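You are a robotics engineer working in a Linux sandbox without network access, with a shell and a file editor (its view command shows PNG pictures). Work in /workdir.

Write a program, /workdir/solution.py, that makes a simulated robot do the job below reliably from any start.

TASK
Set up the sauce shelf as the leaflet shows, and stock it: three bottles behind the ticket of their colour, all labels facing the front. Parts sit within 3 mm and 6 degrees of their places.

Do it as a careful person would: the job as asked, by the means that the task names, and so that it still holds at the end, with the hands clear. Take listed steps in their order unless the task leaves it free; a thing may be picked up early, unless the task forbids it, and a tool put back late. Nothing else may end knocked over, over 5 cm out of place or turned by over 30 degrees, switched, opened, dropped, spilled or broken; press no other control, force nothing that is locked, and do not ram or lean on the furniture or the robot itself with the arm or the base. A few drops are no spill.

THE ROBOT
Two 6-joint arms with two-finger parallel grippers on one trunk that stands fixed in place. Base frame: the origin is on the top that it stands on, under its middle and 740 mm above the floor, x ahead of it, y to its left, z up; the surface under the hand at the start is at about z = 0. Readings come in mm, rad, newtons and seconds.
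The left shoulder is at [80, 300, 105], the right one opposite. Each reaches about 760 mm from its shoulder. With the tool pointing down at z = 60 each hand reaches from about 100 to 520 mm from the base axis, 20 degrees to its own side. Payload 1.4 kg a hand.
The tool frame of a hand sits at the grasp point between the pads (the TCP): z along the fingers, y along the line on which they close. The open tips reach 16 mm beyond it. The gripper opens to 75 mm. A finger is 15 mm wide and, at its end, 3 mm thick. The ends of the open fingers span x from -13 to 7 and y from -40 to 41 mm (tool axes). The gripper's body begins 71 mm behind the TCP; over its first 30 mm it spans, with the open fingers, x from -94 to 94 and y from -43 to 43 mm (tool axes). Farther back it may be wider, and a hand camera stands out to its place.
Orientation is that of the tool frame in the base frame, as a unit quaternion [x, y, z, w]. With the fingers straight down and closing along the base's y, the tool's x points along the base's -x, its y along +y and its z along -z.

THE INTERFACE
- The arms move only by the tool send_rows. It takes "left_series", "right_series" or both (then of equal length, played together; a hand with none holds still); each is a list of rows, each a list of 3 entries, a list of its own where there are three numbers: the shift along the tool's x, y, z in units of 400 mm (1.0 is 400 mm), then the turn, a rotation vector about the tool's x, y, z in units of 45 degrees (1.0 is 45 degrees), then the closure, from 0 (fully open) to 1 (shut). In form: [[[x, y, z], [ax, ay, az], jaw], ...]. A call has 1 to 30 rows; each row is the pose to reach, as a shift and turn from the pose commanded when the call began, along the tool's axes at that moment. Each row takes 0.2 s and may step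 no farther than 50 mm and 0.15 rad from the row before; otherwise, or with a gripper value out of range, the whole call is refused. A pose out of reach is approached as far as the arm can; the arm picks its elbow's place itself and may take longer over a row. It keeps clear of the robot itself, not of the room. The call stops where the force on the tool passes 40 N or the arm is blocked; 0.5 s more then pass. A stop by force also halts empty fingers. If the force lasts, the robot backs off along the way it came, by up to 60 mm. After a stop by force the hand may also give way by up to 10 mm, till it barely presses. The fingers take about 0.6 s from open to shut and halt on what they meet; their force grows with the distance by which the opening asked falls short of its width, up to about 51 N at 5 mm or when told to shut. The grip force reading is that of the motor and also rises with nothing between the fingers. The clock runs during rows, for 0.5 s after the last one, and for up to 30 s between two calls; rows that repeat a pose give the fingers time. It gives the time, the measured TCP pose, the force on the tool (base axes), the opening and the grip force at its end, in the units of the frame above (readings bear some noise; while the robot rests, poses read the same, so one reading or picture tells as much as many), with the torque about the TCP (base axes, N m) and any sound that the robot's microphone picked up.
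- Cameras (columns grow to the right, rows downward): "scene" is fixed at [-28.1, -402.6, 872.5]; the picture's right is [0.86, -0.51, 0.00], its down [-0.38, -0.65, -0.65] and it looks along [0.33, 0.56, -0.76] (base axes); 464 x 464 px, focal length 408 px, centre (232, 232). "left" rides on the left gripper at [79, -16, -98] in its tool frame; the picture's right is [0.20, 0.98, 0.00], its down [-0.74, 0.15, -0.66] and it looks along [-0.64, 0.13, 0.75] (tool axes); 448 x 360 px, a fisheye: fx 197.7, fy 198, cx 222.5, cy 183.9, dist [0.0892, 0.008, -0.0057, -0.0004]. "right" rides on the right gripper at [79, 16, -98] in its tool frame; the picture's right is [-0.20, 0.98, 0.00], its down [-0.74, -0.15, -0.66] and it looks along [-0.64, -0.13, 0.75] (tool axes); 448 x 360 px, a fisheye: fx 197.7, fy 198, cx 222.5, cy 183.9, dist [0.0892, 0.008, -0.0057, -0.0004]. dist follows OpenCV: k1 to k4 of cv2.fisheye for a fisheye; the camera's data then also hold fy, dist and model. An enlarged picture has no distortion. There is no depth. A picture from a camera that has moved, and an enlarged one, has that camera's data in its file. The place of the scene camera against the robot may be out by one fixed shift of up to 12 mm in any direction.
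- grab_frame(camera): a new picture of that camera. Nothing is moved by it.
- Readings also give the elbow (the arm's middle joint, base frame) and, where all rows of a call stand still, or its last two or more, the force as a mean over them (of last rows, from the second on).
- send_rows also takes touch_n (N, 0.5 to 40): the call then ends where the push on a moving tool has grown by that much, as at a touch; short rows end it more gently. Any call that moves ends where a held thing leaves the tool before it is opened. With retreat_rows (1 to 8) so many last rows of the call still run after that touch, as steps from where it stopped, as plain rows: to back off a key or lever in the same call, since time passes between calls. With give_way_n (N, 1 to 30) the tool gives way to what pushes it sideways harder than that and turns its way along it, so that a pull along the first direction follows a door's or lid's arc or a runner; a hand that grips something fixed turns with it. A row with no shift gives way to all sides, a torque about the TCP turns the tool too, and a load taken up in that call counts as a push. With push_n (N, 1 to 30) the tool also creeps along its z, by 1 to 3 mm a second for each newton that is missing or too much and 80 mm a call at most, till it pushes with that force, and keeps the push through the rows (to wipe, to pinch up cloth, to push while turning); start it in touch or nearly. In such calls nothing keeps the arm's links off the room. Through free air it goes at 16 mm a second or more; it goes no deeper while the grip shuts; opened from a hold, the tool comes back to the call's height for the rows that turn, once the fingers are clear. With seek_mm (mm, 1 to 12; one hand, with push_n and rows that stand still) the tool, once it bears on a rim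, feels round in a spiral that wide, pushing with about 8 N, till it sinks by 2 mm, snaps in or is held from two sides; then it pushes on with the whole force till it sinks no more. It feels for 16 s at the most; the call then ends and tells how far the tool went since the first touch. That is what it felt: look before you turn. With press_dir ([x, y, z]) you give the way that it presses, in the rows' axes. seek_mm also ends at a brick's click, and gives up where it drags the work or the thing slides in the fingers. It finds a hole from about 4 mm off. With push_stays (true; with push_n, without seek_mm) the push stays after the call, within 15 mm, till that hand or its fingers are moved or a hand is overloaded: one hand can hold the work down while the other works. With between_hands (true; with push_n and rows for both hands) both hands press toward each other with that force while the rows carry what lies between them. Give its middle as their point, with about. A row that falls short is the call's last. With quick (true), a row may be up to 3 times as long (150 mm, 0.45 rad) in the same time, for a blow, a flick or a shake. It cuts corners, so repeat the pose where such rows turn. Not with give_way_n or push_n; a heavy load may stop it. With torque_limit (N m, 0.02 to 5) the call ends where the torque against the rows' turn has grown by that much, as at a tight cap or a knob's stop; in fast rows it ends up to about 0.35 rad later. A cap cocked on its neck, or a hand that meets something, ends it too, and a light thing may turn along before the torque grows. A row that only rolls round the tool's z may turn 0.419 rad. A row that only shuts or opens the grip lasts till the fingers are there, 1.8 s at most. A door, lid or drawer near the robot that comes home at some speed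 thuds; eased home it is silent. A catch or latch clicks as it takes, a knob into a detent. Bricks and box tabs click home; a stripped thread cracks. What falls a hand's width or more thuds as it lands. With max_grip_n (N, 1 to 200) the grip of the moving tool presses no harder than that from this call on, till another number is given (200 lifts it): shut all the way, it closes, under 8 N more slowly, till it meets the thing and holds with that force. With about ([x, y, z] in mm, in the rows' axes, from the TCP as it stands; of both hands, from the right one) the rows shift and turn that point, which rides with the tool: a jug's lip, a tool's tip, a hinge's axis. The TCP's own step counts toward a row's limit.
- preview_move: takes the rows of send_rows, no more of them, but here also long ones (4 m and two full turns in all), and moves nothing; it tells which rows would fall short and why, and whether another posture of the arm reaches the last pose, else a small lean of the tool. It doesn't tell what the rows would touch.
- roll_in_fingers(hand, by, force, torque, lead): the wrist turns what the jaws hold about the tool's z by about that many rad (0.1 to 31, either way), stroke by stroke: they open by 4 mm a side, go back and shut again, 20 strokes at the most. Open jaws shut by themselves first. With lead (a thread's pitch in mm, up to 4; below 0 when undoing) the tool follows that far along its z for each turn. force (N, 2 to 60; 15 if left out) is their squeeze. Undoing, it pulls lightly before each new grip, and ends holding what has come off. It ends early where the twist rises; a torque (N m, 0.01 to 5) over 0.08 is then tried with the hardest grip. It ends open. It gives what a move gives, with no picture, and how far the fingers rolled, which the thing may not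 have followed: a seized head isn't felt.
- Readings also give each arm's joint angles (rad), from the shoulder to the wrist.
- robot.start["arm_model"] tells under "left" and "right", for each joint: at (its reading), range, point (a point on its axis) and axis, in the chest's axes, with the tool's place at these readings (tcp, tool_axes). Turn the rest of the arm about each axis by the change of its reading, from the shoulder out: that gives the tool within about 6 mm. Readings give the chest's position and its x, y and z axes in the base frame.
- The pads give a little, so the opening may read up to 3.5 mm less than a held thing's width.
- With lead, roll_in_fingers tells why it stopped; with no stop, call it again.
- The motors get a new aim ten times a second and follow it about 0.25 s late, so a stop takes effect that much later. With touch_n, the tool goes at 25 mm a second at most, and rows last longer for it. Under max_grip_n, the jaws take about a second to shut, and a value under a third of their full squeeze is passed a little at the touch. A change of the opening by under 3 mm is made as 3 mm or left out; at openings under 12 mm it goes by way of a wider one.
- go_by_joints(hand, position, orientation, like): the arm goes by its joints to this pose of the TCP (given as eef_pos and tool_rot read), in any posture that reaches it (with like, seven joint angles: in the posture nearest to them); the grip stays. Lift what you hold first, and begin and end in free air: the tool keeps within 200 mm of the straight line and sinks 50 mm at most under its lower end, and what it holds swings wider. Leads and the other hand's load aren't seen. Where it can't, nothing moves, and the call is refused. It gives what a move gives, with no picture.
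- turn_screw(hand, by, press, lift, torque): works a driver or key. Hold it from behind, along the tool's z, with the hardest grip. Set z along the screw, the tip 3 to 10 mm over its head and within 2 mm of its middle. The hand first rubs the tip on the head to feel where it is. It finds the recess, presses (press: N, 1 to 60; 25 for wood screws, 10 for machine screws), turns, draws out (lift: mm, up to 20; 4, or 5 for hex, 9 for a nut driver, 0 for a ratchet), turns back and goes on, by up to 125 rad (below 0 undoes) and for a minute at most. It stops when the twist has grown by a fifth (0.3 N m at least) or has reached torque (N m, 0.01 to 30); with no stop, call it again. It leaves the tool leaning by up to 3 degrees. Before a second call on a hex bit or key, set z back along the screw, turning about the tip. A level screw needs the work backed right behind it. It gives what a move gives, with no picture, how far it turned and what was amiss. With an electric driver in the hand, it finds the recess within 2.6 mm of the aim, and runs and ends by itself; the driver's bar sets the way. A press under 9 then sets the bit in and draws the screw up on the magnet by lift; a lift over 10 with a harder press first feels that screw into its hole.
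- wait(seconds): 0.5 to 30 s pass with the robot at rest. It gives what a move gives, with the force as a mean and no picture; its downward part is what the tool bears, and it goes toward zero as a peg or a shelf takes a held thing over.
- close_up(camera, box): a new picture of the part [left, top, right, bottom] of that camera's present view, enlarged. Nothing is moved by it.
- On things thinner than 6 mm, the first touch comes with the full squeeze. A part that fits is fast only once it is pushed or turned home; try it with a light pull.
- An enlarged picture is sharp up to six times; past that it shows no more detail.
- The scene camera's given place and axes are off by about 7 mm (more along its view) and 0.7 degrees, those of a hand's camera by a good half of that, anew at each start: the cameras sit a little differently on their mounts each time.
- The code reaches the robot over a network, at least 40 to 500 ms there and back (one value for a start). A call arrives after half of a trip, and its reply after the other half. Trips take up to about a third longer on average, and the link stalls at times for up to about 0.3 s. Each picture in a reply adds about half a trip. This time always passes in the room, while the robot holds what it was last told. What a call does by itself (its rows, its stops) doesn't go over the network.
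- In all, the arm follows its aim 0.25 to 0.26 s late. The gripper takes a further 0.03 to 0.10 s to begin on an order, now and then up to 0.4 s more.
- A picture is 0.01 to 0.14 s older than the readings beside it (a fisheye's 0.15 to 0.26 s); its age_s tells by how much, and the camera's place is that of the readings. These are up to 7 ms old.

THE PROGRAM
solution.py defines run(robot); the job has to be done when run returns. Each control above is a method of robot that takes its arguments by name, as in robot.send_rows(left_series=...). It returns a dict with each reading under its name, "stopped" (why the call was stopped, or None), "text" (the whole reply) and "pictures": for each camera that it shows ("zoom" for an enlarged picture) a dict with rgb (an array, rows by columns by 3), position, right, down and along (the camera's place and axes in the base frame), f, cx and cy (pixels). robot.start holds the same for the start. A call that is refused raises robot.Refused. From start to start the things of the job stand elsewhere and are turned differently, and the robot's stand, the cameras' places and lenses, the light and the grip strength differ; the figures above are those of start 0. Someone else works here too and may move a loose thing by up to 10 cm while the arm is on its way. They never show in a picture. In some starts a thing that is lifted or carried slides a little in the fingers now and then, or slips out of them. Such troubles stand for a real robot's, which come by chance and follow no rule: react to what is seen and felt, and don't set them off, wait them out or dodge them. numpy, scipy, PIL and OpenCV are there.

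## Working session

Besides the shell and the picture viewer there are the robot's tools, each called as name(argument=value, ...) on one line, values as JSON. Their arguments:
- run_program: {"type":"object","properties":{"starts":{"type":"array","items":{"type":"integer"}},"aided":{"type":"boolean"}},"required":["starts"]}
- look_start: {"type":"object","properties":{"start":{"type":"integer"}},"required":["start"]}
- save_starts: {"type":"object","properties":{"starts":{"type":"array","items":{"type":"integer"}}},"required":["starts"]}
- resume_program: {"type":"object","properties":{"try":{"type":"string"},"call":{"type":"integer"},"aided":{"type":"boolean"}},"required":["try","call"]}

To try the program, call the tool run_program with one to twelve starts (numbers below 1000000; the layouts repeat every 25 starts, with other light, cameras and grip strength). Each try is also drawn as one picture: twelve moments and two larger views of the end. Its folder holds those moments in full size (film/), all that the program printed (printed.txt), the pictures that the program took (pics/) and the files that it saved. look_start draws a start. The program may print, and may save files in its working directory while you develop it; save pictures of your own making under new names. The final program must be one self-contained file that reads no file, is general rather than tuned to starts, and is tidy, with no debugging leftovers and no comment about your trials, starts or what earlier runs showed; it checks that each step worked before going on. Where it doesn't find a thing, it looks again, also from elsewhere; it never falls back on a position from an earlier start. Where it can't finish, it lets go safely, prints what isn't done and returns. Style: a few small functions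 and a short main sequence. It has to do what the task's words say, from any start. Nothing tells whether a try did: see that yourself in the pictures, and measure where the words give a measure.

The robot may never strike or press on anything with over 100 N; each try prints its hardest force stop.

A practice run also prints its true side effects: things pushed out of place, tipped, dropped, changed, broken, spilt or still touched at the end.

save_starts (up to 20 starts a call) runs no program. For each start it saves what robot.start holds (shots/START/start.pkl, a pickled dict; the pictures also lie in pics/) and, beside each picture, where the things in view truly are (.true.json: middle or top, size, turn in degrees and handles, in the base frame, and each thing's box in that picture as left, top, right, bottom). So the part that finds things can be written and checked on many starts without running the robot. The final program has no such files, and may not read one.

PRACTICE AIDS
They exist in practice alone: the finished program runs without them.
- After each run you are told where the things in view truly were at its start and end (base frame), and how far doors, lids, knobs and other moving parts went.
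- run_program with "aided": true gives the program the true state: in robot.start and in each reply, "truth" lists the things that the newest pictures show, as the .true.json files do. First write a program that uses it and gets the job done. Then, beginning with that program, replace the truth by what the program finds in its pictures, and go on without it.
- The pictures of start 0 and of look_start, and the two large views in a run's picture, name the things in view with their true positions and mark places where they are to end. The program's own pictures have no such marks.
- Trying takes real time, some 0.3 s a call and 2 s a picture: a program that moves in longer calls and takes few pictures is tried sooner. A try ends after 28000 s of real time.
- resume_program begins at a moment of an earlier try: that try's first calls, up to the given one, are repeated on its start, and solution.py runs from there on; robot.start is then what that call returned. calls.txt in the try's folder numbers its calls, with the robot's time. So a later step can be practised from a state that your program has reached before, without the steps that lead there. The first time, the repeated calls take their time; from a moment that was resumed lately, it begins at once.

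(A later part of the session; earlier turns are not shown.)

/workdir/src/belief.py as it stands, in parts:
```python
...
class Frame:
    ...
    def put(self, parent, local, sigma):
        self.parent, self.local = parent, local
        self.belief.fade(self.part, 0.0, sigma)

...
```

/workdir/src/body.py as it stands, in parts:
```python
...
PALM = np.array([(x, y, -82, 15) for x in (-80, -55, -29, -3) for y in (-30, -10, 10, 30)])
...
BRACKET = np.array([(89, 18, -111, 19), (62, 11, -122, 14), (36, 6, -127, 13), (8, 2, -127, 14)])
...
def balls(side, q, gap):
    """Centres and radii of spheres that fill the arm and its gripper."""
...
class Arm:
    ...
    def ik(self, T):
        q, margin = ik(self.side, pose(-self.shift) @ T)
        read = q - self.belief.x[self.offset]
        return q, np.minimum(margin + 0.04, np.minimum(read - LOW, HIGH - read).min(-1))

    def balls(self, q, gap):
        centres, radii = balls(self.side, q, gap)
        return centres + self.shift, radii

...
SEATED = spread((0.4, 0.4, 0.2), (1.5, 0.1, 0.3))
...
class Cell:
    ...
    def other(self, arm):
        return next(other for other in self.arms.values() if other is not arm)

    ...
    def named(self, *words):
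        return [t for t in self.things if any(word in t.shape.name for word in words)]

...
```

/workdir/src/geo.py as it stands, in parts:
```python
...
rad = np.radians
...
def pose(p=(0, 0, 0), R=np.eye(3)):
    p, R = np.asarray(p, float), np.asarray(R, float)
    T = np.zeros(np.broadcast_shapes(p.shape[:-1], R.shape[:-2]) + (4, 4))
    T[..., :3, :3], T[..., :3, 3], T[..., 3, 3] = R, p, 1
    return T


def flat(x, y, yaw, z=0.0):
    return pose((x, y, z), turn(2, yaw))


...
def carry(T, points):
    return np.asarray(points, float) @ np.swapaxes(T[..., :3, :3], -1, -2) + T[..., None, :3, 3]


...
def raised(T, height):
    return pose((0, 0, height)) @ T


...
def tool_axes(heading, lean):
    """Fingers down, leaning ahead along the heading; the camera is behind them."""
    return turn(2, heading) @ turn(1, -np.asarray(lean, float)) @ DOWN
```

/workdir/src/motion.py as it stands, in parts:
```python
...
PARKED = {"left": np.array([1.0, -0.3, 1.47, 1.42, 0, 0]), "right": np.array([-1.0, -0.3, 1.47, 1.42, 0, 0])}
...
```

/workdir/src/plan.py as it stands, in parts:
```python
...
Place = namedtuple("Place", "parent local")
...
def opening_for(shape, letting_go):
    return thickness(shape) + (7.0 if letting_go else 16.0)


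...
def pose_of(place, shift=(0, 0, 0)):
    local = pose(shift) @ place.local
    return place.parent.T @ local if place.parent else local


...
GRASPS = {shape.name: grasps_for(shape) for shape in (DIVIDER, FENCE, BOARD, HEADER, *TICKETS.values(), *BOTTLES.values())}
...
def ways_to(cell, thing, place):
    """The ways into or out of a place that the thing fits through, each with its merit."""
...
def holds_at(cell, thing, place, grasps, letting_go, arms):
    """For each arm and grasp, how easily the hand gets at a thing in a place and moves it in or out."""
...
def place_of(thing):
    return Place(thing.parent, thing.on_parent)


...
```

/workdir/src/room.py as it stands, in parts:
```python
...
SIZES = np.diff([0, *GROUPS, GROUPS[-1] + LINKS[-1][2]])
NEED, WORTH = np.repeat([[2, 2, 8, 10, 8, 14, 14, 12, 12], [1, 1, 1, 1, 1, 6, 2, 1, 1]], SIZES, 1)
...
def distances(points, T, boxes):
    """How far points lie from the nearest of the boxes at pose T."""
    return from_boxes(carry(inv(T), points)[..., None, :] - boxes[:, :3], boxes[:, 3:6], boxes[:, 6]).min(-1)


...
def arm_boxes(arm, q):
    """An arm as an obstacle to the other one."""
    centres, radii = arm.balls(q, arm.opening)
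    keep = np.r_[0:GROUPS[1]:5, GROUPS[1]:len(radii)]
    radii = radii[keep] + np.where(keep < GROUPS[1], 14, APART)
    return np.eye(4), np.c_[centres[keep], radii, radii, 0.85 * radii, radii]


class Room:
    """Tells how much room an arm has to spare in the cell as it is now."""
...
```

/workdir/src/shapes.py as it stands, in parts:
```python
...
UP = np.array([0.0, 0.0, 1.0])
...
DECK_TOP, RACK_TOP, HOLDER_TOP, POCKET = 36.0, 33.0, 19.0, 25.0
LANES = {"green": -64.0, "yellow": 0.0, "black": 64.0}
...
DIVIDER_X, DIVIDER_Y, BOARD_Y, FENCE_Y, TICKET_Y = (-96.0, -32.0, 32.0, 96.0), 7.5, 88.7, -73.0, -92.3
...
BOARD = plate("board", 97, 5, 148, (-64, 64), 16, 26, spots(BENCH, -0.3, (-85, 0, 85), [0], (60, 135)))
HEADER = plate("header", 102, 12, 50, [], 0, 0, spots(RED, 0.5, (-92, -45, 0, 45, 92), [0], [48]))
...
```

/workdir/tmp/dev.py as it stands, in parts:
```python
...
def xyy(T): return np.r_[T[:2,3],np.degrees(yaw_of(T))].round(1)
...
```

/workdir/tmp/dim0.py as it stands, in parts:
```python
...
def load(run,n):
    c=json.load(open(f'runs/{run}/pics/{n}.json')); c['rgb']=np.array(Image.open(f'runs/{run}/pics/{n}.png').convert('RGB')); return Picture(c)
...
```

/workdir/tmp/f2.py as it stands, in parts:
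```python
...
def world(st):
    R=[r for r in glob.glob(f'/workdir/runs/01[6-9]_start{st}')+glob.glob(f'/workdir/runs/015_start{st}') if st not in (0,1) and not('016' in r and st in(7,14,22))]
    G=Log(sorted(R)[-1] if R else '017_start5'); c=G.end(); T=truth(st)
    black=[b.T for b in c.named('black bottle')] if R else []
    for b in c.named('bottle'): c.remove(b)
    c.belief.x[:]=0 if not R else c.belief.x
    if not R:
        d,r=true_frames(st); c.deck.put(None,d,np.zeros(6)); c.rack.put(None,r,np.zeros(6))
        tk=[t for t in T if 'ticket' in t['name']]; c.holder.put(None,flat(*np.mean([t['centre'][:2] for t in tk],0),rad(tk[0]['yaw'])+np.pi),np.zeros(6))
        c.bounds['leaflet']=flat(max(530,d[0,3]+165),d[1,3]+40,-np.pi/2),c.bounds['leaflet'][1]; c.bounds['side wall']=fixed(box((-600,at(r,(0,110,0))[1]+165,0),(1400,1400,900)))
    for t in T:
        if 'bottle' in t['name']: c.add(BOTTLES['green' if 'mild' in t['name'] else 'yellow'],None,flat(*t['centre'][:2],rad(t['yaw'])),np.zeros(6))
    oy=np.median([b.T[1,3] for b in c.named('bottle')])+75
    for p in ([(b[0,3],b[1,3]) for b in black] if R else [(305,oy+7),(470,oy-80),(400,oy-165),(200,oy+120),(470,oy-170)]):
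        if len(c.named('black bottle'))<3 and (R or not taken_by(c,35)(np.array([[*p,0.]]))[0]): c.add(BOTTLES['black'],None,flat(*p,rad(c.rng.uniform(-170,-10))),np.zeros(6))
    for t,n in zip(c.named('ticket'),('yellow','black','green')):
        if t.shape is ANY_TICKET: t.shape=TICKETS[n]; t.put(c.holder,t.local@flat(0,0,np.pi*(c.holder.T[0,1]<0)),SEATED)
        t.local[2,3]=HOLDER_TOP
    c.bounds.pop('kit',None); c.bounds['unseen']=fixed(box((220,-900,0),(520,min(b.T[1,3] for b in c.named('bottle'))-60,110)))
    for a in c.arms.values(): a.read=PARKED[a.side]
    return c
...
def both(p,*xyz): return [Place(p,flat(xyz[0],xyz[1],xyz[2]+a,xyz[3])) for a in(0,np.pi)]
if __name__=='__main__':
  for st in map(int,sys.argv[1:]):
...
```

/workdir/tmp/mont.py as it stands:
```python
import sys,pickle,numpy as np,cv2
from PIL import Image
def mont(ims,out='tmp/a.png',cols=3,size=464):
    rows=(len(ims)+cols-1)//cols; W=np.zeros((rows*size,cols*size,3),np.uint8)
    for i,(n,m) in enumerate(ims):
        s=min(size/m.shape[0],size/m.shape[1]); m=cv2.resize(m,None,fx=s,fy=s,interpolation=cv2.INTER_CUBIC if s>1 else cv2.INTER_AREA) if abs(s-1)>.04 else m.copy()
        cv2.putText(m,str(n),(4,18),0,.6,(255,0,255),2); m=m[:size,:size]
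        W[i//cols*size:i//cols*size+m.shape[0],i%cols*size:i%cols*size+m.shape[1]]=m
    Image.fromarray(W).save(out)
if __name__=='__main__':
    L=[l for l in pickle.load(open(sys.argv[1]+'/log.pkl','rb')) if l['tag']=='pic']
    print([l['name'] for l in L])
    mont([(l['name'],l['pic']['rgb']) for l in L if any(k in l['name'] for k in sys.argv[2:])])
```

```bash
cd /workdir/tmp && cat dev.py && cat > f3.py <<'EOF'
from f2 import *
import plan as P
def lean(G): return np.degrees(np.arctan2(-G[2,0],-G[2,2]))
def diag(c,t,places):
    grasps,arms=GRASPS[t.shape.name],c.arms.values()
    picks=holds_at(c,t,place_of(t),grasps,False,arms); puts=[holds_at(c,t,p,grasps,True,arms) for p in places]
    print('  ',t.shape.name,xyy(t.T).round(),'ways pick',len(ways_to(c,t,place_of(t))),'put',[len(ways_to(c,t,p)) for p in places])
    for a in arms:
        e=np.array([h.ease for h in picks if h.arm is a]); 
        s=f'     {a.side}: pick max {e.max():.2f} n {(e>0).sum()}'
        for hs in puts:
            f=np.array([h.ease for h in hs if h.arm is a]); m=np.minimum(e,f)
            s+=f' | put {f.max():.2f} n {(f>0).sum()} both {m.max():.2f} n {(m>0).sum()}'
        print(s)
if __name__=='__main__':
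  for st in map(int,sys.argv[1:]):
    c=world(st); d=c.deck; print(st,'deck',xyy(d.T).round(),'rack',xyy(c.rack.T).round(),'holder',xyy(c.holder.T).round(),'leaflet',xyy(c.bounds['leaflet'][0]).round())
    for t,x in zip(c.named('divider'),DIVIDER_X): t.put(d,flat(x,DIVIDER_Y,np.pi/2,DECK_TOP),np.zeros(6))
    b,=c.named('board'); diag(c,b,both(d,0,BOARD_Y,0,DECK_TOP)); b.put(d,flat(0,BOARD_Y,0,DECK_TOP),np.zeros(6))
    h=c.named('header')[0]; pl=Place(b,flat(0,0,0,148-POCKET)); diag(c,h,[pl]); h.put(*pl,np.zeros(6))
    c.named('fence')[0].put(d,flat(0,FENCE_Y,0,DECK_TOP),np.zeros(6))
    for n,x in LANES.items():
        t=c.named(n+' ticket')[0]; pl=Place(d,flat(x,TICKET_Y,0,DECK_TOP)); diag(c,t,[pl]); t.put(*pl,np.zeros(6))
EOF
python f3.py 3 4 5 7 19 22
```

```text
import pickle,sys,json,time
sys.path.insert(0,'/workdir/tmp'); sys.path.insert(0,'/workdir/src')
from mont import mont
from body import *
from PIL import Image
np.set_printoptions(precision=2,suppress=True,linewidth=200)
def overlay(cell,pic,things=None,k=2,mask=True):
    im=cv2.resize(pic.rgb,None,fx=k,fy=k,interpolation=cv2.INTER_CUBIC)
    if mask:
        m=cv2.resize(pic.clear,None,fx=k,fy=k,interpolation=cv2.INTER_NEAREST); im[cv2.morphologyEx(m,cv2.MORPH_GRADIENT,np.ones((2,2)))>0]=(0,120,255)
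    for t in things or cell.things:
        C=inv(pic.T)@t.T; others={o:inv(t.T)@o.T for o in cell.things}
        E=edges_in_view(pic,[t],C,others)
        if len(E):
            for u in (pic.project(carry(C,E[:,:3]))+.5)*k-.5: cv2.circle(im,tuple(np.int32(u*16)),12,(0,255,255),-1,cv2.LINE_AA,4)
    return im
class Old:
    def __init__(s,run,start):
        s.L=pickle.load(open(f'/workdir/runs/{run}/log.pkl','rb')); s.P=[l for l in s.L if l['tag']=='pic']
        last=None
        for l in s.L:
            if l['tag'] in('rows','jump'): last=l['r']
            if l['tag']=='pic': l['r']=dict(last,pictures={(l['cam'] if 'dist' in l['pic'] or l['pic']['cx']==232 else 'zoom'):l['pic']})
        s.start=pickle.load(open(f'/workdir/shots/{start%25}/start.pkl','rb')); s.i=0
    def grab_frame(s,**k): return s.P[s.i]['r']
    close_up=grab_frame
    def snap(s,cell,i):
        s.i=i; l=s.P[i]; return cell.snap(l['cam'],[0] if 'zoom' in l['r']['pictures'] else None)
def truth(i):
    T={}
    for c in('scene','left','right'):
        for t in json.load(open(f'/workdir/shots/{i%25}/pics/000_{c}.true.json'))['things']: T[(t['name'],tuple(t['centre']))]=t
    return list(T.values())
def xyy(T): return np.r_[T[:2,3],np.degrees(yaw_of(T))].round(1)
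def true_frames(st):
    th=truth(st); g=lambda n:[t for t in th if t['name']==n]; F=lambda t:flat(*t['centre'][:2],rad(t['yaw']))
    P=np.array([t['centre'][:2] for t in g('lane divider')+g('front fence')+g('header sign')+g('back board')]); ys=np.array([*IN_RACK['divider'],IN_RACK['fence'],IN_RACK['header'],IN_RACK['board']])
    y=turn(2,rad(g('back board')[0]['yaw']))[:2,1]; P=P[np.argsort(P@y)]
    d,o=np.polyfit(ys,P,1) if len(P)==7 else (y,P[-1]-y*ys[-1])
    return F(g('shelf deck')[0]),flat(*o,np.arctan2(-d[0],d[1]))
def fill_rack(cell,rack):
    S=lambda sh,y,z=RACK_TOP:cell.add(sh,rack,flat(0,y,0,z),SEATED)
    return [S(DIVIDER,y) for y in IN_RACK['divider']]+[S(FENCE,IN_RACK['fence']),S(HEADER,IN_RACK['header'],5),S(BOARD,IN_RACK['board'])]
3 deck [ 376.  270. -175.] rack [227. 574.  29.] holder [222. -13.  87.] leaflet [533. 232. -87.]
   board [174. 670.  29.] ways pick 2 put [2, 2]
     left: pick max 0.95 n 82 | put 0.98 n 76 both 0.00 n 0 | put 0.98 n 76 both 0.95 n 62
     right: pick max 0.00 n 0 | put 0.00 n 0 both 0.00 n 0 | put 0.00 n 0 both 0.00 n 0
   header [196. 631.  29.] ways pick 2 put [2]
     left: pick max 0.39 n 55 | put 0.95 n 76 both 0.00 n 0
     right: pick max 0.00 n 0 | put 0.00 n 0 both 0.00 n 0
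   green ticket [226.  65. -93.] ways pick 2 put [2]
     left: pick max 0.95 n 11 | put 0.62 n 12 both 0.00 n 0
     right: pick max 0.98 n 10 | put 0.00 n 0 both 0.00 n 0
   yellow ticket [219. -91. -93.] ways pick 2 put [2]
     left: pick max 0.92 n 9 | put 0.62 n 23 both 0.00 n 0
     right: pick max 0.98 n 14 | put 0.00 n 0 both 0.00 n 0
   black ticket [222. -13. -93.] ways pick 2 put [2]
     left: pick max 0.98 n 18 | put 0.62 n 17 both 0.00 n 0
     right: pick max 0.98 n 10 | put 0.00 n 0 both 0.00 n 0
4 deck [356. 200. -80.] rack [337. 484.   6.] holder [131.  29.  83.] leaflet [524. 318. -93.]
   board [325. 593.   6.] ways pick 2 put [2, 2]
     left: pick max 0.95 n 81 | put 0.07 n 3 both 0.00 n 0 | put 0.07 n 3 both 0.00 n 0
     right: pick max 0.00 n 0 | put 0.00 n 0 both 0.00 n 0 | put 0.00 n 0 both 0.00 n 0
   header [330. 549.   6.] ways pick 2 put [2]
     left: pick max 0.39 n 47 | put 0.13 n 2 both 0.00 n 0
     right: pick max 0.00 n 0 | put 0.46 n 3 both 0.00 n 0
   green ticket [140. 106. -97.] ways pick 2 put [2]
     left: pick max 0.98 n 21 | put 0.62 n 37 both 0.62 n 17
     right: pick max 0.98 n 12 | put 0.39 n 6 both 0.18 n 3
   yellow ticket [122. -48. -97.] ways pick 2 put [2]
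     left: pick max 0.98 n 18 | put 0.62 n 31 both 0.62 n 18
     right: pick max 0.98 n 18 | put 0.39 n 2 both 0.39 n 2
   black ticket [131.  29. -97.] ways pick 2 put [2]
     left: pick max 0.98 n 24 | put 0.60 n 13 both 0.60 n 13
     right: pick max 0.98 n 21 | put 0.60 n 5 both 0.60 n 5
5 deck [382. 191.  75.] rack [217. 484.   5.] holder [138.  33.  70.] leaflet [553. 213. -90.]
   board [207. 593.   5.] ways pick 2 put [2, 2]
     left: pick max 0.76 n 28 | put 0.00 n 0 both 0.00 n 0 | put 0.00 n 0 both 0.00 n 0
     right: pick max 0.00 n 0 | put 0.88 n 37 both 0.00 n 0 | put 0.88 n 37 both 0.00 n 0
   header [211. 549.   5.] ways pick 2 put [2]
     left: pick max 0.39 n 67 | put 0.00 n 0 both 0.00 n 0
     right: pick max 0.00 n 0 | put 0.85 n 35 both 0.00 n 0
   green ticket [ 111.  -40. -110.] ways pick 2 put [2]
     left: pick max 0.98 n 9 | put 0.43 n 17 both 0.00 n 0
     right: pick max 0.98 n 21 | put 0.00 n 0 both 0.00 n 0
   yellow ticket [ 164.  106. -110.] ways pick 2 put [2]
     left: pick max 0.98 n 20 | put 0.25 n 19 both 0.25 n 10
     right: pick max 0.98 n 16 | put 0.00 n 0 both 0.00 n 0
   black ticket [ 138.   33. -110.] ways pick 2 put [2]
     left: pick max 0.98 n 20 | put 0.38 n 18 both 0.25 n 10
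     right: pick max 0.98 n 18 | put 0.00 n 0 both 0.00 n 0
7 deck [354. 380. -90.] rack [218. 643.   4.] holder [118. 140.  82.] leaflet [543. 415. -90.]
   board [210. 752.   4.] ways pick 2 put [2, 2]
     left: pick max 0.00 n 0 | put 0.00 n 0 both 0.00 n 0 | put 0.00 n 0 both 0.00 n 0
     right: pick max 0.00 n 0 | put 0.00 n 0 both 0.00 n 0 | put 0.00 n 0 both 0.00 n 0
   header [213. 708.   4.] ways pick 2 put [2]
     left: pick max 0.39 n 72 | put 0.00 n 0 both 0.00 n 0
     right: pick max 0.00 n 0 | put 0.00 n 0 both 0.00 n 0
   green ticket [106.  63. -98.] ways pick 2 put [2]
     left: pick max 0.95 n 5 | put 0.62 n 27 both 0.00 n 0
     right: pick max 0.00 n 0 | put 0.00 n 0 both 0.00 n 0
   yellow ticket [129. 218. -98.] ways pick 2 put [2]
     left: pick max 0.00 n 0 | put 0.62 n 27 both 0.00 n 0
     right: pick max 0.00 n 0 | put 0.00 n 0 both 0.00 n 0
   black ticket [118. 140. -98.] ways pick 2 put [2]
     left: pick max 0.92 n 9 | put 0.62 n 21 both 0.43 n 2
     right: pick max 0.00 n 0 | put 0.33 n 3 both 0.00 n 0
19 deck [390. 188. -90.] rack [279. 488. -10.] holder [ 194. -101.  -87.] leaflet [541. 151. -87.]
   board [297. 596. -10.] ways pick 2 put [2, 2]
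     left: pick max 0.59 n 20 | put 0.00 n 0 both 0.00 n 0 | put 0.00 n 0 both 0.00 n 0
     right: pick max 0.00 n 0 | put 0.46 n 5 both 0.00 n 0 | put 0.46 n 5 both 0.00 n 0
   header [290. 553. -10.] ways pick 2 put [2]
     left: pick max 0.39 n 73 | put 0.00 n 0 both 0.00 n 0
     right: pick max 0.00 n 0 | put 0.64 n 7 both 0.00 n 0
   green ticket [ 198. -179.  -87.] ways pick 2 put [2]
     left: pick max 0.98 n 10 | put 0.62 n 38 both 0.52 n 10
     right: pick max 0.98 n 23 | put 0.39 n 6 both 0.39 n 2
   yellow ticket [190. -23. -87.] ways pick 2 put [2]
     left: pick max 0.95 n 7 | put 0.62 n 36 both 0.62 n 7
     right: pick max 0.98 n 20 | put 0.43 n 12 both 0.43 n 9
   black ticket [ 194. -101.  -87.] ways pick 2 put [2]
     left: pick max 0.98 n 13 | put 0.62 n 25 both 0.60 n 13
     right: pick max 0.98 n 24 | put 0.52 n 8 both 0.52 n 8
22 deck [272. 295.  97.] rack [231. 595. -25.] holder [207.  -2.  91.] leaflet [524. 292. -90.]
   board [276. 694. -25.] ways pick 2 put [2, 2]
     left: pick max 0.00 n 0 | put 0.00 n 0 both 0.00 n 0 | put 0.00 n 0 both 0.00 n 0
     right: pick max 0.00 n 0 | put 0.76 n 29 both 0.00 n 0 | put 0.76 n 29 both 0.00 n 0
   header [258. 654. -25.] ways pick 2 put [2]
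     left: pick max 0.26 n 69 | put 0.00 n 0 both 0.00 n 0
     right: pick max 0.00 n 0 | put 0.82 n 26 both 0.00 n 0
   green ticket [208. -80. -89.] ways pick 2 put [2]
     left: pick max 0.98 n 11 | put 0.62 n 28 both 0.55 n 5
     right: pick max 0.98 n 18 | put 0.00 n 0 both 0.00 n 0
   yellow ticket [205.  76. -89.] ways pick 2 put [2]
     left: pick max 0.92 n 6 | put 0.62 n 38 both 0.39 n 5
     right: pick max 0.98 n 13 | put 0.00 n 0 both 0.00 n 0
   black ticket [207.  -2. -89.] ways pick 2 put [2]
     left: pick max 0.98 n 16 | put 0.62 n 38 both 0.62 n 16
     right: pick max 0.98 n 21 | put 0.00 n 0 both 0.00 n 0
```

```bash
cd /workdir/tmp && cat > f4.py <<'EOF'
from f2 import *
def lean(G): return np.degrees(np.arctan2(-G[2,0],-G[2,2]))
NAMES=np.repeat(['finger','finger','palm','neck','bracket','upper','fore','wrist','motor'],SIZES)
def why(c,arm,t,q,gap):
    cen,r=arm.balls(q,gap); best=(99,'')
    S=[(o.shape.name,o.T,o.shape.boxes) for o in c.things if o is not t]+[(k,*v) for k,v in c.bounds.items()]+[('other',*arm_boxes(c.other(arm),PARKED[c.other(arm).side]))]
    for n,T,b in S:
        d=(distances(cen,T,b)-r-NEED)*WORTH; i=d.argmin(); best=min(best,(round(d[i],1),f'{NAMES[i]}/{n}'))
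    d=(cen[:,2]-r-NEED)*WORTH; i=d.argmin(); best=min(best,(round(d[i],1),f'{NAMES[i]}/bench'))
    return best
def detail(c,t,place,arm,letgo,top=8,G=None):
    G=G or GRASPS[t.shape.name]; T=pose_of(place); way=ways_to(c,t,place)[-1][1]; gap=opening_for(t.shape,letgo)
    room=Room(c,arm,gap,skip=[t],other_at=PARKED[c.other(arm).side])
    sets=[T@G.tools,T@G.tools@pose(np.outer(-G.back,UP))]+[pose_of(place,s)@G.tools for s in way]
    Q,M=zip(*[arm.ik(s) for s in sets]); R=np.array([room(q) for q in Q]); M=np.array(M)
    sc=np.minimum(M.min(0)/0.14,(R.min(0)+2)/8*0.3)
    for i in np.argsort(-sc)[:top]:
        k=R[:,i].argmin(); j=M[:,i].argmin()
        print(f'    x{G.tools[i,0,3]:.0f} z{G.tools[i,2,3]:.0f} lean{lean(G.tools[i]):.0f} hd{G.tools[i,1,1]:.0f} back{G.back[i]:.0f}',M[:,i].round(2),R[:,i].round(0),why(c,arm,t,Q[k][i],gap),np.degrees(Q[j][i]).round(0))
if __name__=='__main__':
  for st in map(int,sys.argv[1:]):
    c=world(st); d=c.deck; L,Rt=c.arms['left'],c.arms['right']; print(st,xyy(d.T).round(),np.degrees(L.error).round(1))
    for t,x in zip(c.named('divider'),DIVIDER_X): t.put(d,flat(x,DIVIDER_Y,np.pi/2,DECK_TOP),np.zeros(6))
    b,=c.named('board'); print('  pick'); detail(c,b,place_of(b),L,False,5); print('  put'); detail(c,b,both(d,0,BOARD_Y,0,DECK_TOP)[0],L,True,8)
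EOF
python f4.py 4 5 7 19 22
```

```text
4 [356. 200. -80.] [ 0.2 -0.6  0.5  2.6 -0.4 -0.6]
  pick
    x-82 z136 lean40 hd1 back50 [0.48 0.25 0.33] [25. 25. 25.] (np.float64(93.2), 'motor/side wall') [ 76.  -1.  89.  76. -37. -65.]
    x-82 z136 lean50 hd1 back50 [0.6  0.33 0.45] [25. 25. 25.] (np.float64(95.8), 'motor/side wall') [ 83.  -4.  96.  72. -48. -69.]
    x-82 z136 lean30 hd1 back50 [0.37 0.15 0.21] [25. 25. 25.] (np.float64(90.8), 'motor/side wall') [ 70.   4.  80.  82. -27. -60.]
    x-82 z68 lean-30 hd-1 back80 [0.14 0.31 0.14] [25. 25. 25.] (np.float64(37.2), 'finger/header') [ 79.   0. 120.  51. -29. 109.]
    x-82 z68 lean60 hd1 back50 [0.56 0.51 0.56] [25. 25. 25.] (np.float64(38.5), 'finger/header') [ 89.  -4. 118.  53. -59. -75.]
  put
    x82 z136 lean-20 hd-1 back40 [0.1  0.04 0.02 0.08] [25. 25. 25. 25.] (np.float64(74.5), 'finger/divider') [-10.  27.  56.  89. -19. 111.]
    x58 z136 lean-20 hd-1 back40 [0.16 0.03 0.01 0.07] [25. 25. 25. 25.] (np.float64(77.8), 'finger/divider') [ -7.  26.  59.  89. -19. 107.]
    x0 z136 lean-30 hd-1 back50 [0.23 0.01 0.06 0.11] [25. 25. 25. 25.] (np.float64(78.6), 'finger/divider') [ 10.  19.  71.  90. -30.  90.]
    x29 z136 lean-20 hd-1 back40 [ 0.18  0.01 -0.    0.05] [25. 25. 25. 25.] (np.float64(73.7), 'finger/divider') [ -2.  24.  61.  90. -20. 103.]
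    x-82 z68 lean-30 hd-1 back80 [ 0.35 -0.    0.19  0.23] [10. 25. 25. 25.] (np.float64(10.3), 'finger/divider') [ 25.  23.  75.  90. -29.  72.]
    x-82 z38 lean-30 hd-1 back80 [0.46 0.12 0.31 0.35] [-5. 25. 18. 10.] (np.float64(-5.0), 'finger/divider') [ 25.  23.  82.  84. -29.  72.]
    x0 z136 lean40 hd1 back50 [ 0.23 -0.02  0.04  0.09] [25. 25. 25. 25.] (np.float64(77.8), 'finger/divider') [  3.  20.  63.  91. -40. -81.]
    x0 z136 lean-20 hd-1 back40 [ 0.16 -0.02 -0.02  0.03] [25. 25. 25. 25.] (np.float64(79.1), 'finger/divider') [  2.  23.  62.  92. -20.  98.]
5 [382. 191.  75.] [-0.1 -0.1 -0.  -1.5 -0.   0.5]
  pick
    x82 z136 lean30 hd1 back50 [0.35 0.15 0.19] [25. 25. 25.] (np.float64(54.8), 'motor/side wall') [ 60.  12.  71.  78. -24. -51.]
    x58 z136 lean30 hd1 back50 [0.34 0.13 0.17] [25. 25. 25.] (np.float64(54.7), 'motor/side wall') [ 64.  10.  75.  79. -25. -55.]
    x0 z136 lean40 hd1 back50 [0.37 0.13 0.21] [25. 25. 25.] (np.float64(56.3), 'motor/side wall') [ 80.   1.  87.  79. -38. -70.]
    x0 z136 lean50 hd1 back60 [0.46 0.12 0.31] [25. 25. 25.] (np.float64(58.0), 'motor/side wall') [ 88.   0.  92.  80. -49. -78.]
    x-82 z38 lean-30 hd-1 back80 [0.54 0.18 0.38] [20. 25. 25.] (np.float64(20.1), 'finger/rack') [108.   5. 106.  76. -29.  75.]
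  put
    x-82 z136 lean-20 hd1 back40 [ 0.11 -0.06 -0.03 -0.01] [25. 25. 25. 25.] (np.float64(74.5), 'finger/divider') [-13.  -1.  92.  90. -20.  88.]
    x-82 z136 lean20 hd-1 back40 [ 0.1  -0.07 -0.04 -0.02] [25. 25. 25. 25.] (np.float64(74.1), 'finger/divider') [-31.   1.  83.  91. -19. -73.]
    x-82 z118 lean20 hd-1 back60 [ 0.17 -0.08  0.04  0.05] [25. 25. 25. 25.] (np.float64(56.4), 'finger/divider') [-30.   1.  83.  91. -19. -75.]
    x-58 z136 lean-20 hd1 back40 [ 0.07 -0.09 -0.07 -0.04] [25. 25. 25. 25.] (np.float64(77.8), 'finger/divider') [ -8.  -0.  91.  92. -20.  82.]
    x-82 z136 lean-10 hd1 back40 [ 0.06 -0.1  -0.08 -0.06] [25. 25. 25. 25.] (np.float64(74.9), 'finger/divider') [-20.  -1.  88.  92. -10.  95.]
    x-82 z136 lean30 hd-1 back50 [ 0.13 -0.1  -0.01  0.01] [25. 25. 25. 25.] (np.float64(73.7), 'finger/divider') [-22.  -0.  84.  92. -30. -82.]
    x-58 z136 lean20 hd-1 back40 [ 0.07 -0.1  -0.07 -0.05] [25. 25. 25. 25.] (np.float64(76.5), 'finger/divider') [-26.   0.  84.  92. -20. -79.]
    x-82 z118 lean-10 hd1 back60 [ 0.14 -0.11 -0.01  0.02] [25. 25. 25. 25.] (np.float64(57.3), 'finger/divider') [-20.  -1.  87.  93. -10.  94.]
7 [354. 380. -90.] [ 0.  -0.3  0.8  2.5 -0.5  0.6]
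  pick
    x-82 z38 lean-30 hd-1 back80 [ 0.35 -0.01  0.2 ] [20. 25. 25.] (np.float64(20.1), 'finger/rack') [103.  44.  50.  91. -30.  80.]
    x-82 z68 lean-30 hd-1 back80 [ 0.23 -0.18  0.08] [25. 25. 25.] (np.float64(37.2), 'finger/header') [103.  47.  38. 101. -30.  80.]
    x-82 z68 lean60 hd1 back50 [ 0.14 -0.19 -0.02] [25. 25. 25.] (np.float64(38.5), 'finger/header') [ 104.   48.   47.  101.  -59. -109.]
    x-82 z38 lean70 hd1 back50 [ 0.11 -0.27 -0.03] [-2. 15. 25.] (np.float64(-1.7), 'bracket/bench') [ 107.   55.   51.  105.  -67. -123.]
    x-82 z98 lean50 hd1 back50 [ 0.06 -0.29 -0.16] [25. 25. 25.] (np.float64(63.6), 'finger/header') [100.  49.  31. 107. -50. -99.]
  put
    x-82 z136 lean-20 hd1 back40 [ 0.14 -0.05 -0.07 -0.  ] [25. 25. 25. 25.] (np.float64(74.5), 'finger/divider') [   9.   30.   52.   94.   20. -100.]
    x-58 z136 lean-20 hd1 back40 [ 0.12 -0.07 -0.09 -0.02] [25. 25. 25. 25.] (np.float64(77.8), 'finger/divider') [  6.  30.  53.  95.  20. -96.]
    x82 z38 lean-30 hd1 back80 [ 0.29 -0.06  0.14  0.18] [-23.  25. -14. -12.] (np.float64(-23.0), 'palm/yellow bottle') [-24.  36.  64.  94.  27. -63.]
    x-29 z136 lean-20 hd1 back40 [ 0.09 -0.1  -0.11 -0.05] [25. 25. 25. 25.] (np.float64(73.7), 'finger/divider') [  1.  30.  53.  97.  20. -91.]
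    x-82 z136 lean30 hd-1 back50 [ 0.13 -0.14 -0.14 -0.03] [25. 25. 25. 25.] (np.float64(73.7), 'finger/divider') [14. 31. 43. 98. 29. 74.]
    x0 z136 lean-20 hd1 back40 [ 0.05 -0.14 -0.15 -0.08] [25. 25. 25. 25.] (np.float64(79.1), 'finger/divider') [ -3.  31.  52.  99.  20. -87.]
    x-58 z136 lean30 hd-1 back50 [ 0.1  -0.17 -0.15 -0.05] [25. 25. 25. 25.] (np.float64(77.4), 'finger/divider') [ 10.  30.  44. 100.  29.  78.]
    x0 z136 lean-30 hd1 back50 [ 0.08 -0.17 -0.11 -0.05] [25. 25. 25. 25.] (np.float64(75.1), 'palm/green bottle') [-10.  29.  57. 100.  29. -78.]
19 [390. 188. -90.] [-0.1 -0.6  0.4  3.1  1.3 -1.3]
  pick
    x-82 z38 lean-30 hd-1 back80 [0.53 0.19 0.39] [20. 23. 25.] (np.float64(20.1), 'finger/rack') [ 93.  18.  90.  79. -29.  76.]
    x0 z136 lean-30 hd-1 back50 [0.3  0.08 0.15] [25. 25. 25.] (np.float64(46.6), 'motor/side wall') [ 76.  14.  78.  85. -30.  95.]
    x0 z136 lean40 hd1 back50 [0.32 0.08 0.16] [25. 25. 25.] (np.float64(59.5), 'motor/side wall') [ 69.  15.  70.  86. -39. -76.]
    x0 z136 lean50 hd1 back60 [0.4  0.08 0.25] [25. 25. 25.] (np.float64(53.4), 'motor/side wall') [ 76.  14.  75.  86. -50. -83.]
    x-82 z68 lean-30 hd-1 back80 [0.42 0.07 0.27] [25. 23. 25.] (np.float64(23.1), 'motor/side wall') [ 93.  18.  83.  86. -29.  76.]
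  put
    x-82 z38 lean-30 hd-1 back80 [ 0.29 -0.07  0.13  0.18] [-5. 25. 18. 10.] (np.float64(-5.0), 'finger/divider') [ 19.  40.  56.  94. -28.  69.]
    x0 z136 lean-30 hd-1 back50 [ 0.06 -0.21 -0.17 -0.08] [25. 25. 25. 25.] (np.float64(78.6), 'finger/divider') [  6.  37.  44. 102. -30.  84.]
    x-82 z68 lean-30 hd-1 back80 [ 0.18 -0.22  0.    0.06] [10. 25. 25. 25.] (np.float64(10.3), 'finger/divider') [ 19.  42.  45. 103. -28.  69.]
    x58 z136 lean-20 hd-1 back40 [ 0.05 -0.17 -0.25 -0.11] [25. 25. 25. 25.] (np.float64(77.8), 'finger/divider') [ -9.  45.  27. 105. -20. 100.]
    x29 z136 lean-20 hd-1 back40 [ 0.03 -0.19 -0.25 -0.13] [25. 25. 25. 25.] (np.float64(73.7), 'finger/divider') [ -5.  43.  30. 105. -20.  96.]
    x82 z136 lean-20 hd-1 back40 [ 0.06 -0.16 -0.28 -0.11] [25. 25. 25. 25.] (np.float64(71.0), 'finger/yellow bottle') [-12.  48.  22. 106. -20. 103.]
    x-29 z136 lean-30 hd-1 back50 [ 0.01 -0.28 -0.23 -0.14] [25. 25. 25. 25.] (np.float64(74.2), 'finger/divider') [ 10.  40.  39. 106. -30.  79.]
    x0 z136 lean-20 hd-1 back40 [ 0.01 -0.22 -0.28 -0.15] [25. 25. 25. 25.] (np.float64(79.1), 'finger/divider') [ -1.  43.  30. 106. -20.  92.]
22 [272. 295.  97.] [-0.7 -0.6  1.3  2.2  3.1  1.7]
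  pick
    x82 z136 lean30 hd1 back50 [-0.3  -0.39 -0.37] [25. 25. 25.] (np.float64(85.6), 'motor/side wall') [ 61.  51.  14. 113. -30. -84.]
    x82 z136 lean-20 hd-1 back40 [-0.2  -0.4  -0.39] [25. 25. 25.] (np.float64(53.1), 'motor/side wall') [ 66.  53.  14. 113. -20.  90.]
    x58 z118 lean20 hd1 back60 [-0.3  -0.4  -0.36] [25. 25. 25.] (np.float64(77.8), 'finger/header') [ 59.  51.  14. 113. -20. -83.]
    x82 z136 lean-10 hd-1 back40 [-0.35 -0.41 -0.4 ] [25. 25. 25.] (np.float64(69.4), 'motor/side wall') [ 62.  52.  14. 114. -10.  94.]
    x58 z136 lean20 hd1 back40 [-0.33 -0.4  -0.41] [25. 25. 25.] (np.float64(87.6), 'finger/header') [ 57.  51.  14. 112. -20. -81.]
  put
    x-82 z136 lean20 hd-1 back40 [ 0.14 -0.02  0.01  0.04] [25. 25. 25. 25.] (np.float64(74.1), 'finger/divider') [-28. -27. 104.  92. -16. -54.]
    x-82 z118 lean20 hd-1 back60 [ 0.21 -0.05  0.08  0.1 ] [25. 25. 25. 25.] (np.float64(56.4), 'finger/divider') [-26. -27. 104.  93. -17. -56.]
    x-82 z136 lean10 hd-1 back40 [ 0.09 -0.07 -0.05 -0.02] [25. 25. 25. 25.] (np.float64(74.9), 'finger/divider') [-38. -21. 100.  94.  -7. -44.]
    x-82 z118 lean10 hd-1 back60 [ 0.15 -0.08  0.02  0.04] [25. 25. 25. 25.] (np.float64(57.4), 'finger/divider') [-38. -21.  99.  95.  -7. -45.]
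    x-82 z136 lean30 hd-1 back50 [ 0.17 -0.08  0.05  0.07] [25. 25. 25. 25.] (np.float64(73.7), 'finger/divider') [-12. -30. 105.  95. -28. -69.]
    x-82 z98 lean10 hd-1 back80 [ 0.23 -0.08  0.09  0.12] [25. 25. 25. 25.] (np.float64(37.5), 'finger/divider') [-37. -22. 100.  95.  -7. -46.]
    x82 z38 lean-30 hd1 back80 [ 0.22 -0.09  0.05  0.09] [-5. 25. 18. 10.] (np.float64(-5.0), 'finger/divider') [ 69.   2. 110.  95. -14.  25.]
    x-58 z136 lean20 hd-1 back40 [ 0.08 -0.09 -0.05 -0.03] [25. 25. 25. 25.] (np.float64(76.5), 'finger/divider') [-19. -28. 104.  95. -18. -63.]
```

```bash
cd /workdir/tmp && ls -t | head -80 && cat f1.py | head -80
```

```text
f4.py
f3.py
o2.txt
o1.txt
f2.py
m1.py
s7.py
a.png
s8.py
s6.py
s5.py
log.py
c5.py
tpl.pkl
c4.py
unw.pkl
c3.py
c2.py
c1.py
h3.py
h2.py
h1.py
b.png
d3.py
recorder.py
d1.py
d2.py
v3.py
v2.py
world.py
f1.py
r1.py
q2.py
fric.py
q1.py
v1.py
label.pkl
p9.py
p8.py
p7.py
p6.py
dev.py
p5.py
meas.pkl
p4.py
p3.py
p2.py
p1.py
s3.py
s2.py
t1.py
s1.py
dim0.py
plan0.py
mont.py
cal2.py
cal.pkl
cal1.py
kin0.py
deck0.py
all.txt
sheet2.png
sheet1.png
sheet0.png
sheet.py
from world import *
def plate_grasps(shape):
    half,height=shape.boxes[0,3],2*shape.boxes[0,5]; out=[]
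    for x in np.linspace(-half+10,half-10,7):
        for d in (10,25,40,55,62,75,90):
            if d>height-4: continue
            for h in (0,np.pi):
                for l in range(-60,100,10): out.append((x,height-d,h,l))
    P=np.array(out); G=pose(np.c_[P[:,0],0*P[:,0],P[:,1]],tool_axes(P[:,2],rad(P[:,3])))
    hand=np.vstack([PALM,NECK,BRACKET,BRACKET*[1,-1,1,1]])
    ok=np.array([(distances(carry(g,hand[:,:3]),np.eye(4),shape.boxes)-hand[:,3]).min()>3 for g in G])
    return G[ok],P[ok]
def fit(cell,arm,thing,T,G,up,gap):
    Q,m=arm.ik(np.array([T@G,raised(T,up)@G])); m=m.min(0); ok=m>-.1
    c=np.full(len(G),-9.)
    if ok.any(): c[ok]=clearance(cell,arm,Q[:,ok].reshape(-1,6),gap,skip=[thing]).reshape(2,-1).min(0)
    return np.where(c>0,m,-1)
GB,PB=plate_grasps(BOARD); GH,PH=plate_grasps(HEADER); print(len(GB),len(GH))
for st in range(25):
    cell=world(st); D=cell.deck
    g=lambda n:[t for t in cell.things if t.shape.name==n]
    for t,x in zip(g('divider'),DIVIDER_X): t.put(D,flat(x,DIVIDER_Y,np.pi/2,36),SEATED)
    L,R=cell.arms.values(); s=f'{st:2} {xyy(D.T)} '
    b=g('board')[0]; pick=fit(cell,L,b,b.T,GB,30,16)
    for arm in (L,R):
        m=np.array([fit(cell,arm,b,D.T@flat(0,BOARD_Y,y,36),GB,29,12) for y in (0,np.pi)]).max(0)
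        if arm is L: m=np.minimum(m,pick)
        k=m.argmax(); s+=f' B{arm.side[0]} {m[k]:5.2f} {PB[k].round().astype(int)}'
    b.put(D,flat(0,BOARD_Y,0,36),SEATED); h=g('header')[0]; pick=fit(cell,L,h,h.T,GH,32,22)
    for arm in (L,R):
        m=fit(cell,arm,h,D.T@flat(0,BOARD_Y,0,159),GH,30,20); m0=m.max()
        if arm is L: m=np.minimum(m,pick)
        k=m.argmax(); s+=f' H{arm.side[0]} {m[k]:5.2f} ({m0:.2f}) {PH[k].round().astype(int)}'
    print(s)
```

```bash
cd /workdir/tmp && python - <<'EOF'
import pickle,numpy as np
s=pickle.load(open('/workdir/shots/0/start.pkl','rb'))
for k,v in s['arm_model']['left'].items(): print(k,v)
EOF
cat world.py; python f1.py 2>&1 | tail -30
```

```text
at [0.00855, 0.43755, 0.0, 1.32558, 1.38632, 1.56137, 0.01204]
range [[-2.58309, 3.01942], [-1.53589, 2.05949], [0.0, 0.0], [0.03491, 3.05433], [-1.53589, 1.53589], [0.03491, 3.10669], [-2.05949, 2.05949]]
point [[60.0, 300.0, -40.9], [80.0, 299.8, 0.0], [80.0, 299.8, 0.0], [191.8, 298.8, 239.2], [443.8, 296.7, 251.3], [482.7, 296.4, 177.0], [442.9, 296.4, 142.0]]
axis [[0.0, 0.0, -1.0], [0.0086, 1.0, 0.0], [0.0, 0.0, 0.0], [0.0086, 1.0, 0.0], [0.0086, 1.0, 0.0], [0.9999, -0.0086, -0.0078], [0.0079, 0.0094, 0.9999]]
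slides [False, False, False, False, False, False, False]
tcp [397.9, 295.0, 11.3]
tool_axes [[-1.0, -0.0034, 0.0079], [-0.0035, 1.0, -0.0093], [-0.0079, -0.0094, -0.9999]]
from dev import *
from room import *
class Fake:
    def __init__(s,st): s.start=pickle.load(open(f'/workdir/shots/{st%25}/start.pkl','rb'))
PARK={'left':np.array([1.0,-.2,1.45,1.42,0,0]),'right':np.array([-1.0,-.2,1.45,1.42,0,0])}
def world(st,Cell=Cell):
    cell=Cell(Fake(st)); D,K=true_frames(st); th=truth(st); Z=ON_BENCH*spread(2,1)
    cell.deck=cell.add(DECK,None,D,Z); cell.rack=cell.add(RACK,None,K,Z); fill_rack(cell,cell.rack)
    tk=[t for t in th if t['name']=='price ticket']; c=np.mean([t['centre'][:2] for t in tk],0)
    if st==7: c=np.array(tk[1]['centre'][:2],float)
    H=cell.holder=cell.add(HOLDER,None,flat(*c,rad(tk[0]['yaw'])),Z)
    for x,n in zip(IN_HOLDER,('yellow','black','green')): cell.add(TICKETS[n],H,flat(x,0,0,HOLDER_TOP),SEATED)
    B=[t for t in th if 'bottle' in t['name']]
    for t in B: cell.add(BOTTLES['green' if 'mild' in t['name'] else 'yellow'],None,flat(*t['centre'][:2],rad(t['yaw'])),Z)
    m=sorted([t['centre'] for t in B if 'medium' in t['name']])[1]
    for d,y in (((-82,82),-80),((82,0),-120),((0,-88),-50)):
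        p=np.array(m[:2])+d
        for k in range(30):
            if min(distances(np.array([[*p,20]]),t.T,t.shape.boxes)[0] for t in cell.things)>40: break
            p=np.array(m[:2])+d+cell.rng.normal(0,4*k+1,2)
        cell.add(BOTTLES['black'],None,flat(*p,rad(y)),Z)
    lx=max(D[0,3]+165,500)
    cell.add(LEAFLET,None,flat(lx,D[1,3],-np.pi/2),Z)
    ymin=min(t.T[1,3] for t in cell.things if 'bottle' in t.shape.name)
    cell.bounds={'mast':(np.eye(4),np.array([box((-65,-50,0),(50,50,700),50)])),'kit':(np.eye(4),np.array([box((200,-900,0),(900,ymin-60,105))])),
      'wall':(np.eye(4),np.array([box((lx+160,-900,0),(1200,1200,900)),box((-500,at(K,(0,109,0))[1]+160,0),(1200,1500,900))]))}
    for s,a in cell.arms.items(): a.read=PARK[s].copy()
    return cell
646 410
Traceback (most recent call last):
  File "/workdir/tmp/f1.py", line 20, in <module>
    cell=world(st); D=cell.deck
  File "/workdir/tmp/world.py", line 7, in world
    cell=Cell(Fake(st)); D,K=true_frames(st); th=truth(st); Z=ON_BENCH*spread(2,1)
                                                              ^^^^^^^^
NameError: name 'ON_BENCH' is not defined
```

```bash
cd /workdir/tmp && sed -i "s/    R=\[r for r in glob.glob(f'\/workdir\/runs\/01\[6-9\]_start{st}')+glob.glob(f'\/workdir\/runs\/015_start{st}') if/    R=[r for r in glob.glob(f'\/workdir\/runs\/01[67]_start{st}') if/" f2.py && grep -n "R=\[" f2.py && cat > f5.py <<'EOF'
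from f4 import *
def wide(shape):
    half,height=shape.boxes[0,3],2*shape.boxes[0,5]
    P=np.array([(x,height-d,h,l) for x in np.linspace(-half+8,half-8,9) for d in (6,12,25,40,55,70,90,110,130) if d<height-4 for h in (0,np.pi) for l in range(-60,101,10)])
    G=pose(np.c_[P[:,0],0*P[:,0],P[:,1]],tool_axes(P[:,2],rad(P[:,3])))
    hand=np.vstack([PALM,BRACKET*[1,0,1,1]])
    ok=(distances(carry(G,hand[:,:3]),np.eye(4),shape.boxes)-hand[:,3]).min(1)>5
    return G[ok],P[ok]
def fit(c,arm,t,T,G,up,gap):
    Q,m=arm.ik(np.array([T@G,raised(T,up)@G])); m=m.min(0); ok=m>-.2
    r=np.full(len(G),-9.); room=Room(c,arm,gap,skip=[t],other_at=PARKED[c.other(arm).side])
    if ok.any(): r[ok]=room(Q[:,ok].reshape(-1,6)).reshape(2,-1).min(0)
    return np.where(r>-1,m,-1)
GB,PB=wide(BOARD); GH,PH=wide(HEADER)
if __name__=='__main__':
  for st in range(25):
    c=world(st); D=c.deck; c.belief.x[c.arms['left'].offset]=0; c.belief.x[c.arms['right'].offset]=0
    for t,x in zip(c.named('divider'),DIVIDER_X): t.put(D,flat(x,DIVIDER_Y,np.pi/2,36),SEATED)
    L,R=c.arms.values(); b=c.named('board')[0]; pick=fit(c,L,b,b.T,GB,30,16); s=f'{st:2} {xyy(D.T).round()} pick {pick.max():.2f}'
    for arm in (L,R):
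        m=np.array([fit(c,arm,b,D.T@flat(0,BOARD_Y,y,36),GB,29,12) for y in (0,np.pi)]).max(0); m0=m.max()
        if arm is L: m=np.minimum(m,pick)
        k=m.argmax(); s+=f' B{arm.side[0]} {m[k]:5.2f} ({m0:.2f}) {PB[k].round().astype(int)}'
    b.put(D,flat(0,BOARD_Y,0,36),SEATED); h=c.named('header')[0]; pick=fit(c,L,h,h.T,GH,32,22)
    for arm in (L,R):
        m=fit(c,arm,h,D.T@flat(0,BOARD_Y,0,159),GH,30,20); m0=m.max()
        if arm is L: m=np.minimum(m,pick)
        k=m.argmax(); s+=f' H{arm.side[0]} {m[k]:5.2f} ({m0:.2f}) {PH[k].round().astype(int)}'
    print(s,flush=True)
EOF
python f5.py
```

```text
3:    R=[r for r in glob.glob(f'/workdir/runs/01[67]_start{st}') if st not in (0,1) and not('016' in r and st in(7,14,22))]
 0 [288. 204. -94.] pick 0.78 Bl  0.12 (0.17) [ 0 93  0 20] Br  0.71 (0.71) [-89 136   0  80] Hl -1.00 (0.03) [-94  44   0 -30] Hr  0.73 (0.73) [70 38  3 90]
 1 [286. 188. -80.] pick 0.56 Bl  0.32 (0.32) [-67  58   3 -40] Br  0.30 (0.30) [  0 136   0  70] Hl  0.13 (0.18) [ 0 44  0 60] Hr  0.41 (0.41) [ 47  44   3 100]
 2 [375. 187. -88.] pick 0.72 Bl  0.14 (0.14) [-67  58   3 -40] Br  0.09 (0.09) [-89 136   0  60] Hl -1.00 (-0.11) [-94  44   0 -30] Hr  0.25 (0.25) [94 38  3 70]
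 3 [ 376.  270. -175.] pick 0.71 Bl  0.69 (0.82) [  0 123   0  60] Br  0.33 (0.33) [-89 108   0  70] Hl -1.00 (0.82) [-94  44   0 -30] Hr  0.27 (0.27) [94 10  3 70]
 4 [356. 200. -80.] pick 0.75 Bl  0.22 (0.26) [  0 123   0  60] Br  0.45 (0.45) [-44 142   0 100] Hl  0.02 (0.06) [ 0 44  0 60] Hr  0.43 (0.43) [ 47  38   3 100]
 5 [382. 191.  75.] pick 0.50 Bl  0.13 (0.14) [ 89 108   0  20] Br  0.84 (0.84) [-67 108   0  80] Hl -1.00 (0.03) [-94  44   0 -30] Hr  0.83 (0.83) [-94  25   0  80]
 6 [ 308.  208. -173.] pick 0.75 Bl  0.66 (0.66) [  0 123   0  60] Br  0.54 (0.54) [-67  78   0  60] Hl -1.00 (0.66) [-94  44   0 -30] Hr  0.45 (0.45) [24 44  3 70]
 7 [354. 380. -90.] pick 0.33 Bl -0.01 (0.06) [-89  78   3 -20] Br  0.05 (0.05) [-89  93   0  80] Hl -1.00 (-0.09) [-94  44   0 -30] Hr  0.14 (0.14) [94 25  3 90]
 8 [ 361.  196. -100.] pick 0.58 Bl -0.02 (-0.02) [-89  58   3 -20] Br  0.39 (0.39) [-89 136   0  60] Hl -1.00 (-1.00) [-94  44   0 -30] Hr  0.49 (0.49) [94 38  3 70]
 9 [295.  98. -93.] pick 0.58 Bl  0.48 (0.48) [  0 123   0  60] Br  0.69 (0.69) [-89  78   0  60] Hl  0.29 (0.34) [ 0 44  0 60] Hr  0.63 (0.63) [70 25  3 70]
10 [ 332.  192. -102.] pick 0.33 Bl  0.05 (0.05) [-89  58   3 -20] Br  0.72 (0.72) [-89 136   0  80] Hl -1.00 (-0.12) [-94  44   0 -30] Hr  0.73 (0.73) [94 10  3 80]
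11 [256.  90. -89.] pick 0.62 Bl  0.57 (0.57) [  0 142   0  60] Br  0.65 (0.65) [-89 123   0  60] Hl  0.29 (0.52) [-24  44   0  60] Hr  0.65 (0.65) [47 38  3 70]
12 [358. 175. -86.] pick 0.44 Bl  0.18 (0.24) [  0 123   0  60] Br  0.45 (0.45) [-89 142   0  80] Hl -0.03 (0.02) [ 0 44  0 60] Hr  0.45 (0.45) [94 38  3 80]
13 [343. 199. -82.] pick 0.69 Bl  0.19 (0.25) [-67  58   3 -40] Br  0.47 (0.47) [-44 136   0  90] Hl -0.01 (0.06) [ 0 44  0 60] Hr  0.49 (0.49) [ 47  44   3 100]
14 [372. 284.  -4.] pick 0.69 Bl  0.63 (0.82) [-44 123   0  60] Br -1.00 (-1.00) [-89 142   0 -30] Hl  0.81 (0.82) [-24  44   0  60] Hr -1.00 (-1.00) [-94  44   0 -30]
15 [346. 179.  93.] pick 0.33 Bl  0.25 (0.36) [  0 108   0  40] Br  0.83 (0.83) [67 78  3 70] Hl -1.00 (0.26) [-94  44   0 -30] Hr  0.82 (0.82) [-47  10   0  80]
16 [247. 144. -95.] pick 0.72 Bl  0.26 (0.29) [  0 108   0  40] Br  0.79 (0.79) [-89 108   0  70] Hl  0.07 (0.15) [ 0 44  0 60] Hr  0.77 (0.77) [94 10  3 70]
17 [324. 193.  20.] pick 0.78 Bl  0.65 (0.68) [  0 136   0  60] Br -1.00 (-1.00) [-89 142   0 -30] Hl  0.66 (0.68) [ 0 44  0 60] Hr -1.00 (-1.00) [-94  44   0 -30]
18 [378. 196. -85.] pick 0.04 Bl  0.04 (0.17) [  0 123   0  60] Br -0.15 (-0.15) [-89 108   3 -40] Hl -0.16 (-0.09) [ 0 44  0 60] Hr  0.43 (0.43) [ 47  38   3 100]
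19 [390. 188. -90.] pick 0.49 Bl  0.07 (0.07) [-67  58   3 -40] Br  0.40 (0.40) [-89  78   0  70] Hl -1.00 (-1.00) [-94  44   0 -30] Hr  0.45 (0.45) [94 10  3 80]
20 [302. 196. -83.] pick 0.48 Bl  0.24 (0.27) [-89  58   3 -20] Br  0.37 (0.37) [-44 142   0 100] Hl  0.01 (0.12) [ 0 44  0 60] Hr  0.45 (0.45) [ 47  44   3 100]
21 [322. 178. -93.] pick 0.57 Bl  0.17 (0.17) [-89  58   3 -20] Br  0.43 (0.43) [-89 136   0  60] Hl -0.19 (0.02) [ 0 44  0 60] Hr  0.51 (0.51) [94 38  3 70]
22 [272. 295.  97.] pick -1.00 Bl -1.00 (0.15) [-89 142   0 -30] Br  0.76 (0.76) [ 89 123   3  80] Hl -1.00 (0.07) [-94  44   0 -30] Hr  0.79 (0.79) [-94  38   0  90]
23 [339. 199. -10.] pick 0.41 Bl  0.41 (0.81) [  0 123   0  60] Br -1.00 (-1.00) [-89 142   0 -30] Hl  0.52 (0.80) [ 0 44  0 60] Hr -1.00 (-1.00) [-94  44   0 -30]
24 [316. 196. -81.] pick 0.61 Bl  0.24 (0.29) [  0 123   0  60] Br  0.48 (0.48) [-44 142   0  90] Hl  0.06 (0.12) [ 0 44  0 60] Hr  0.48 (0.48) [47 44  3 90]
```

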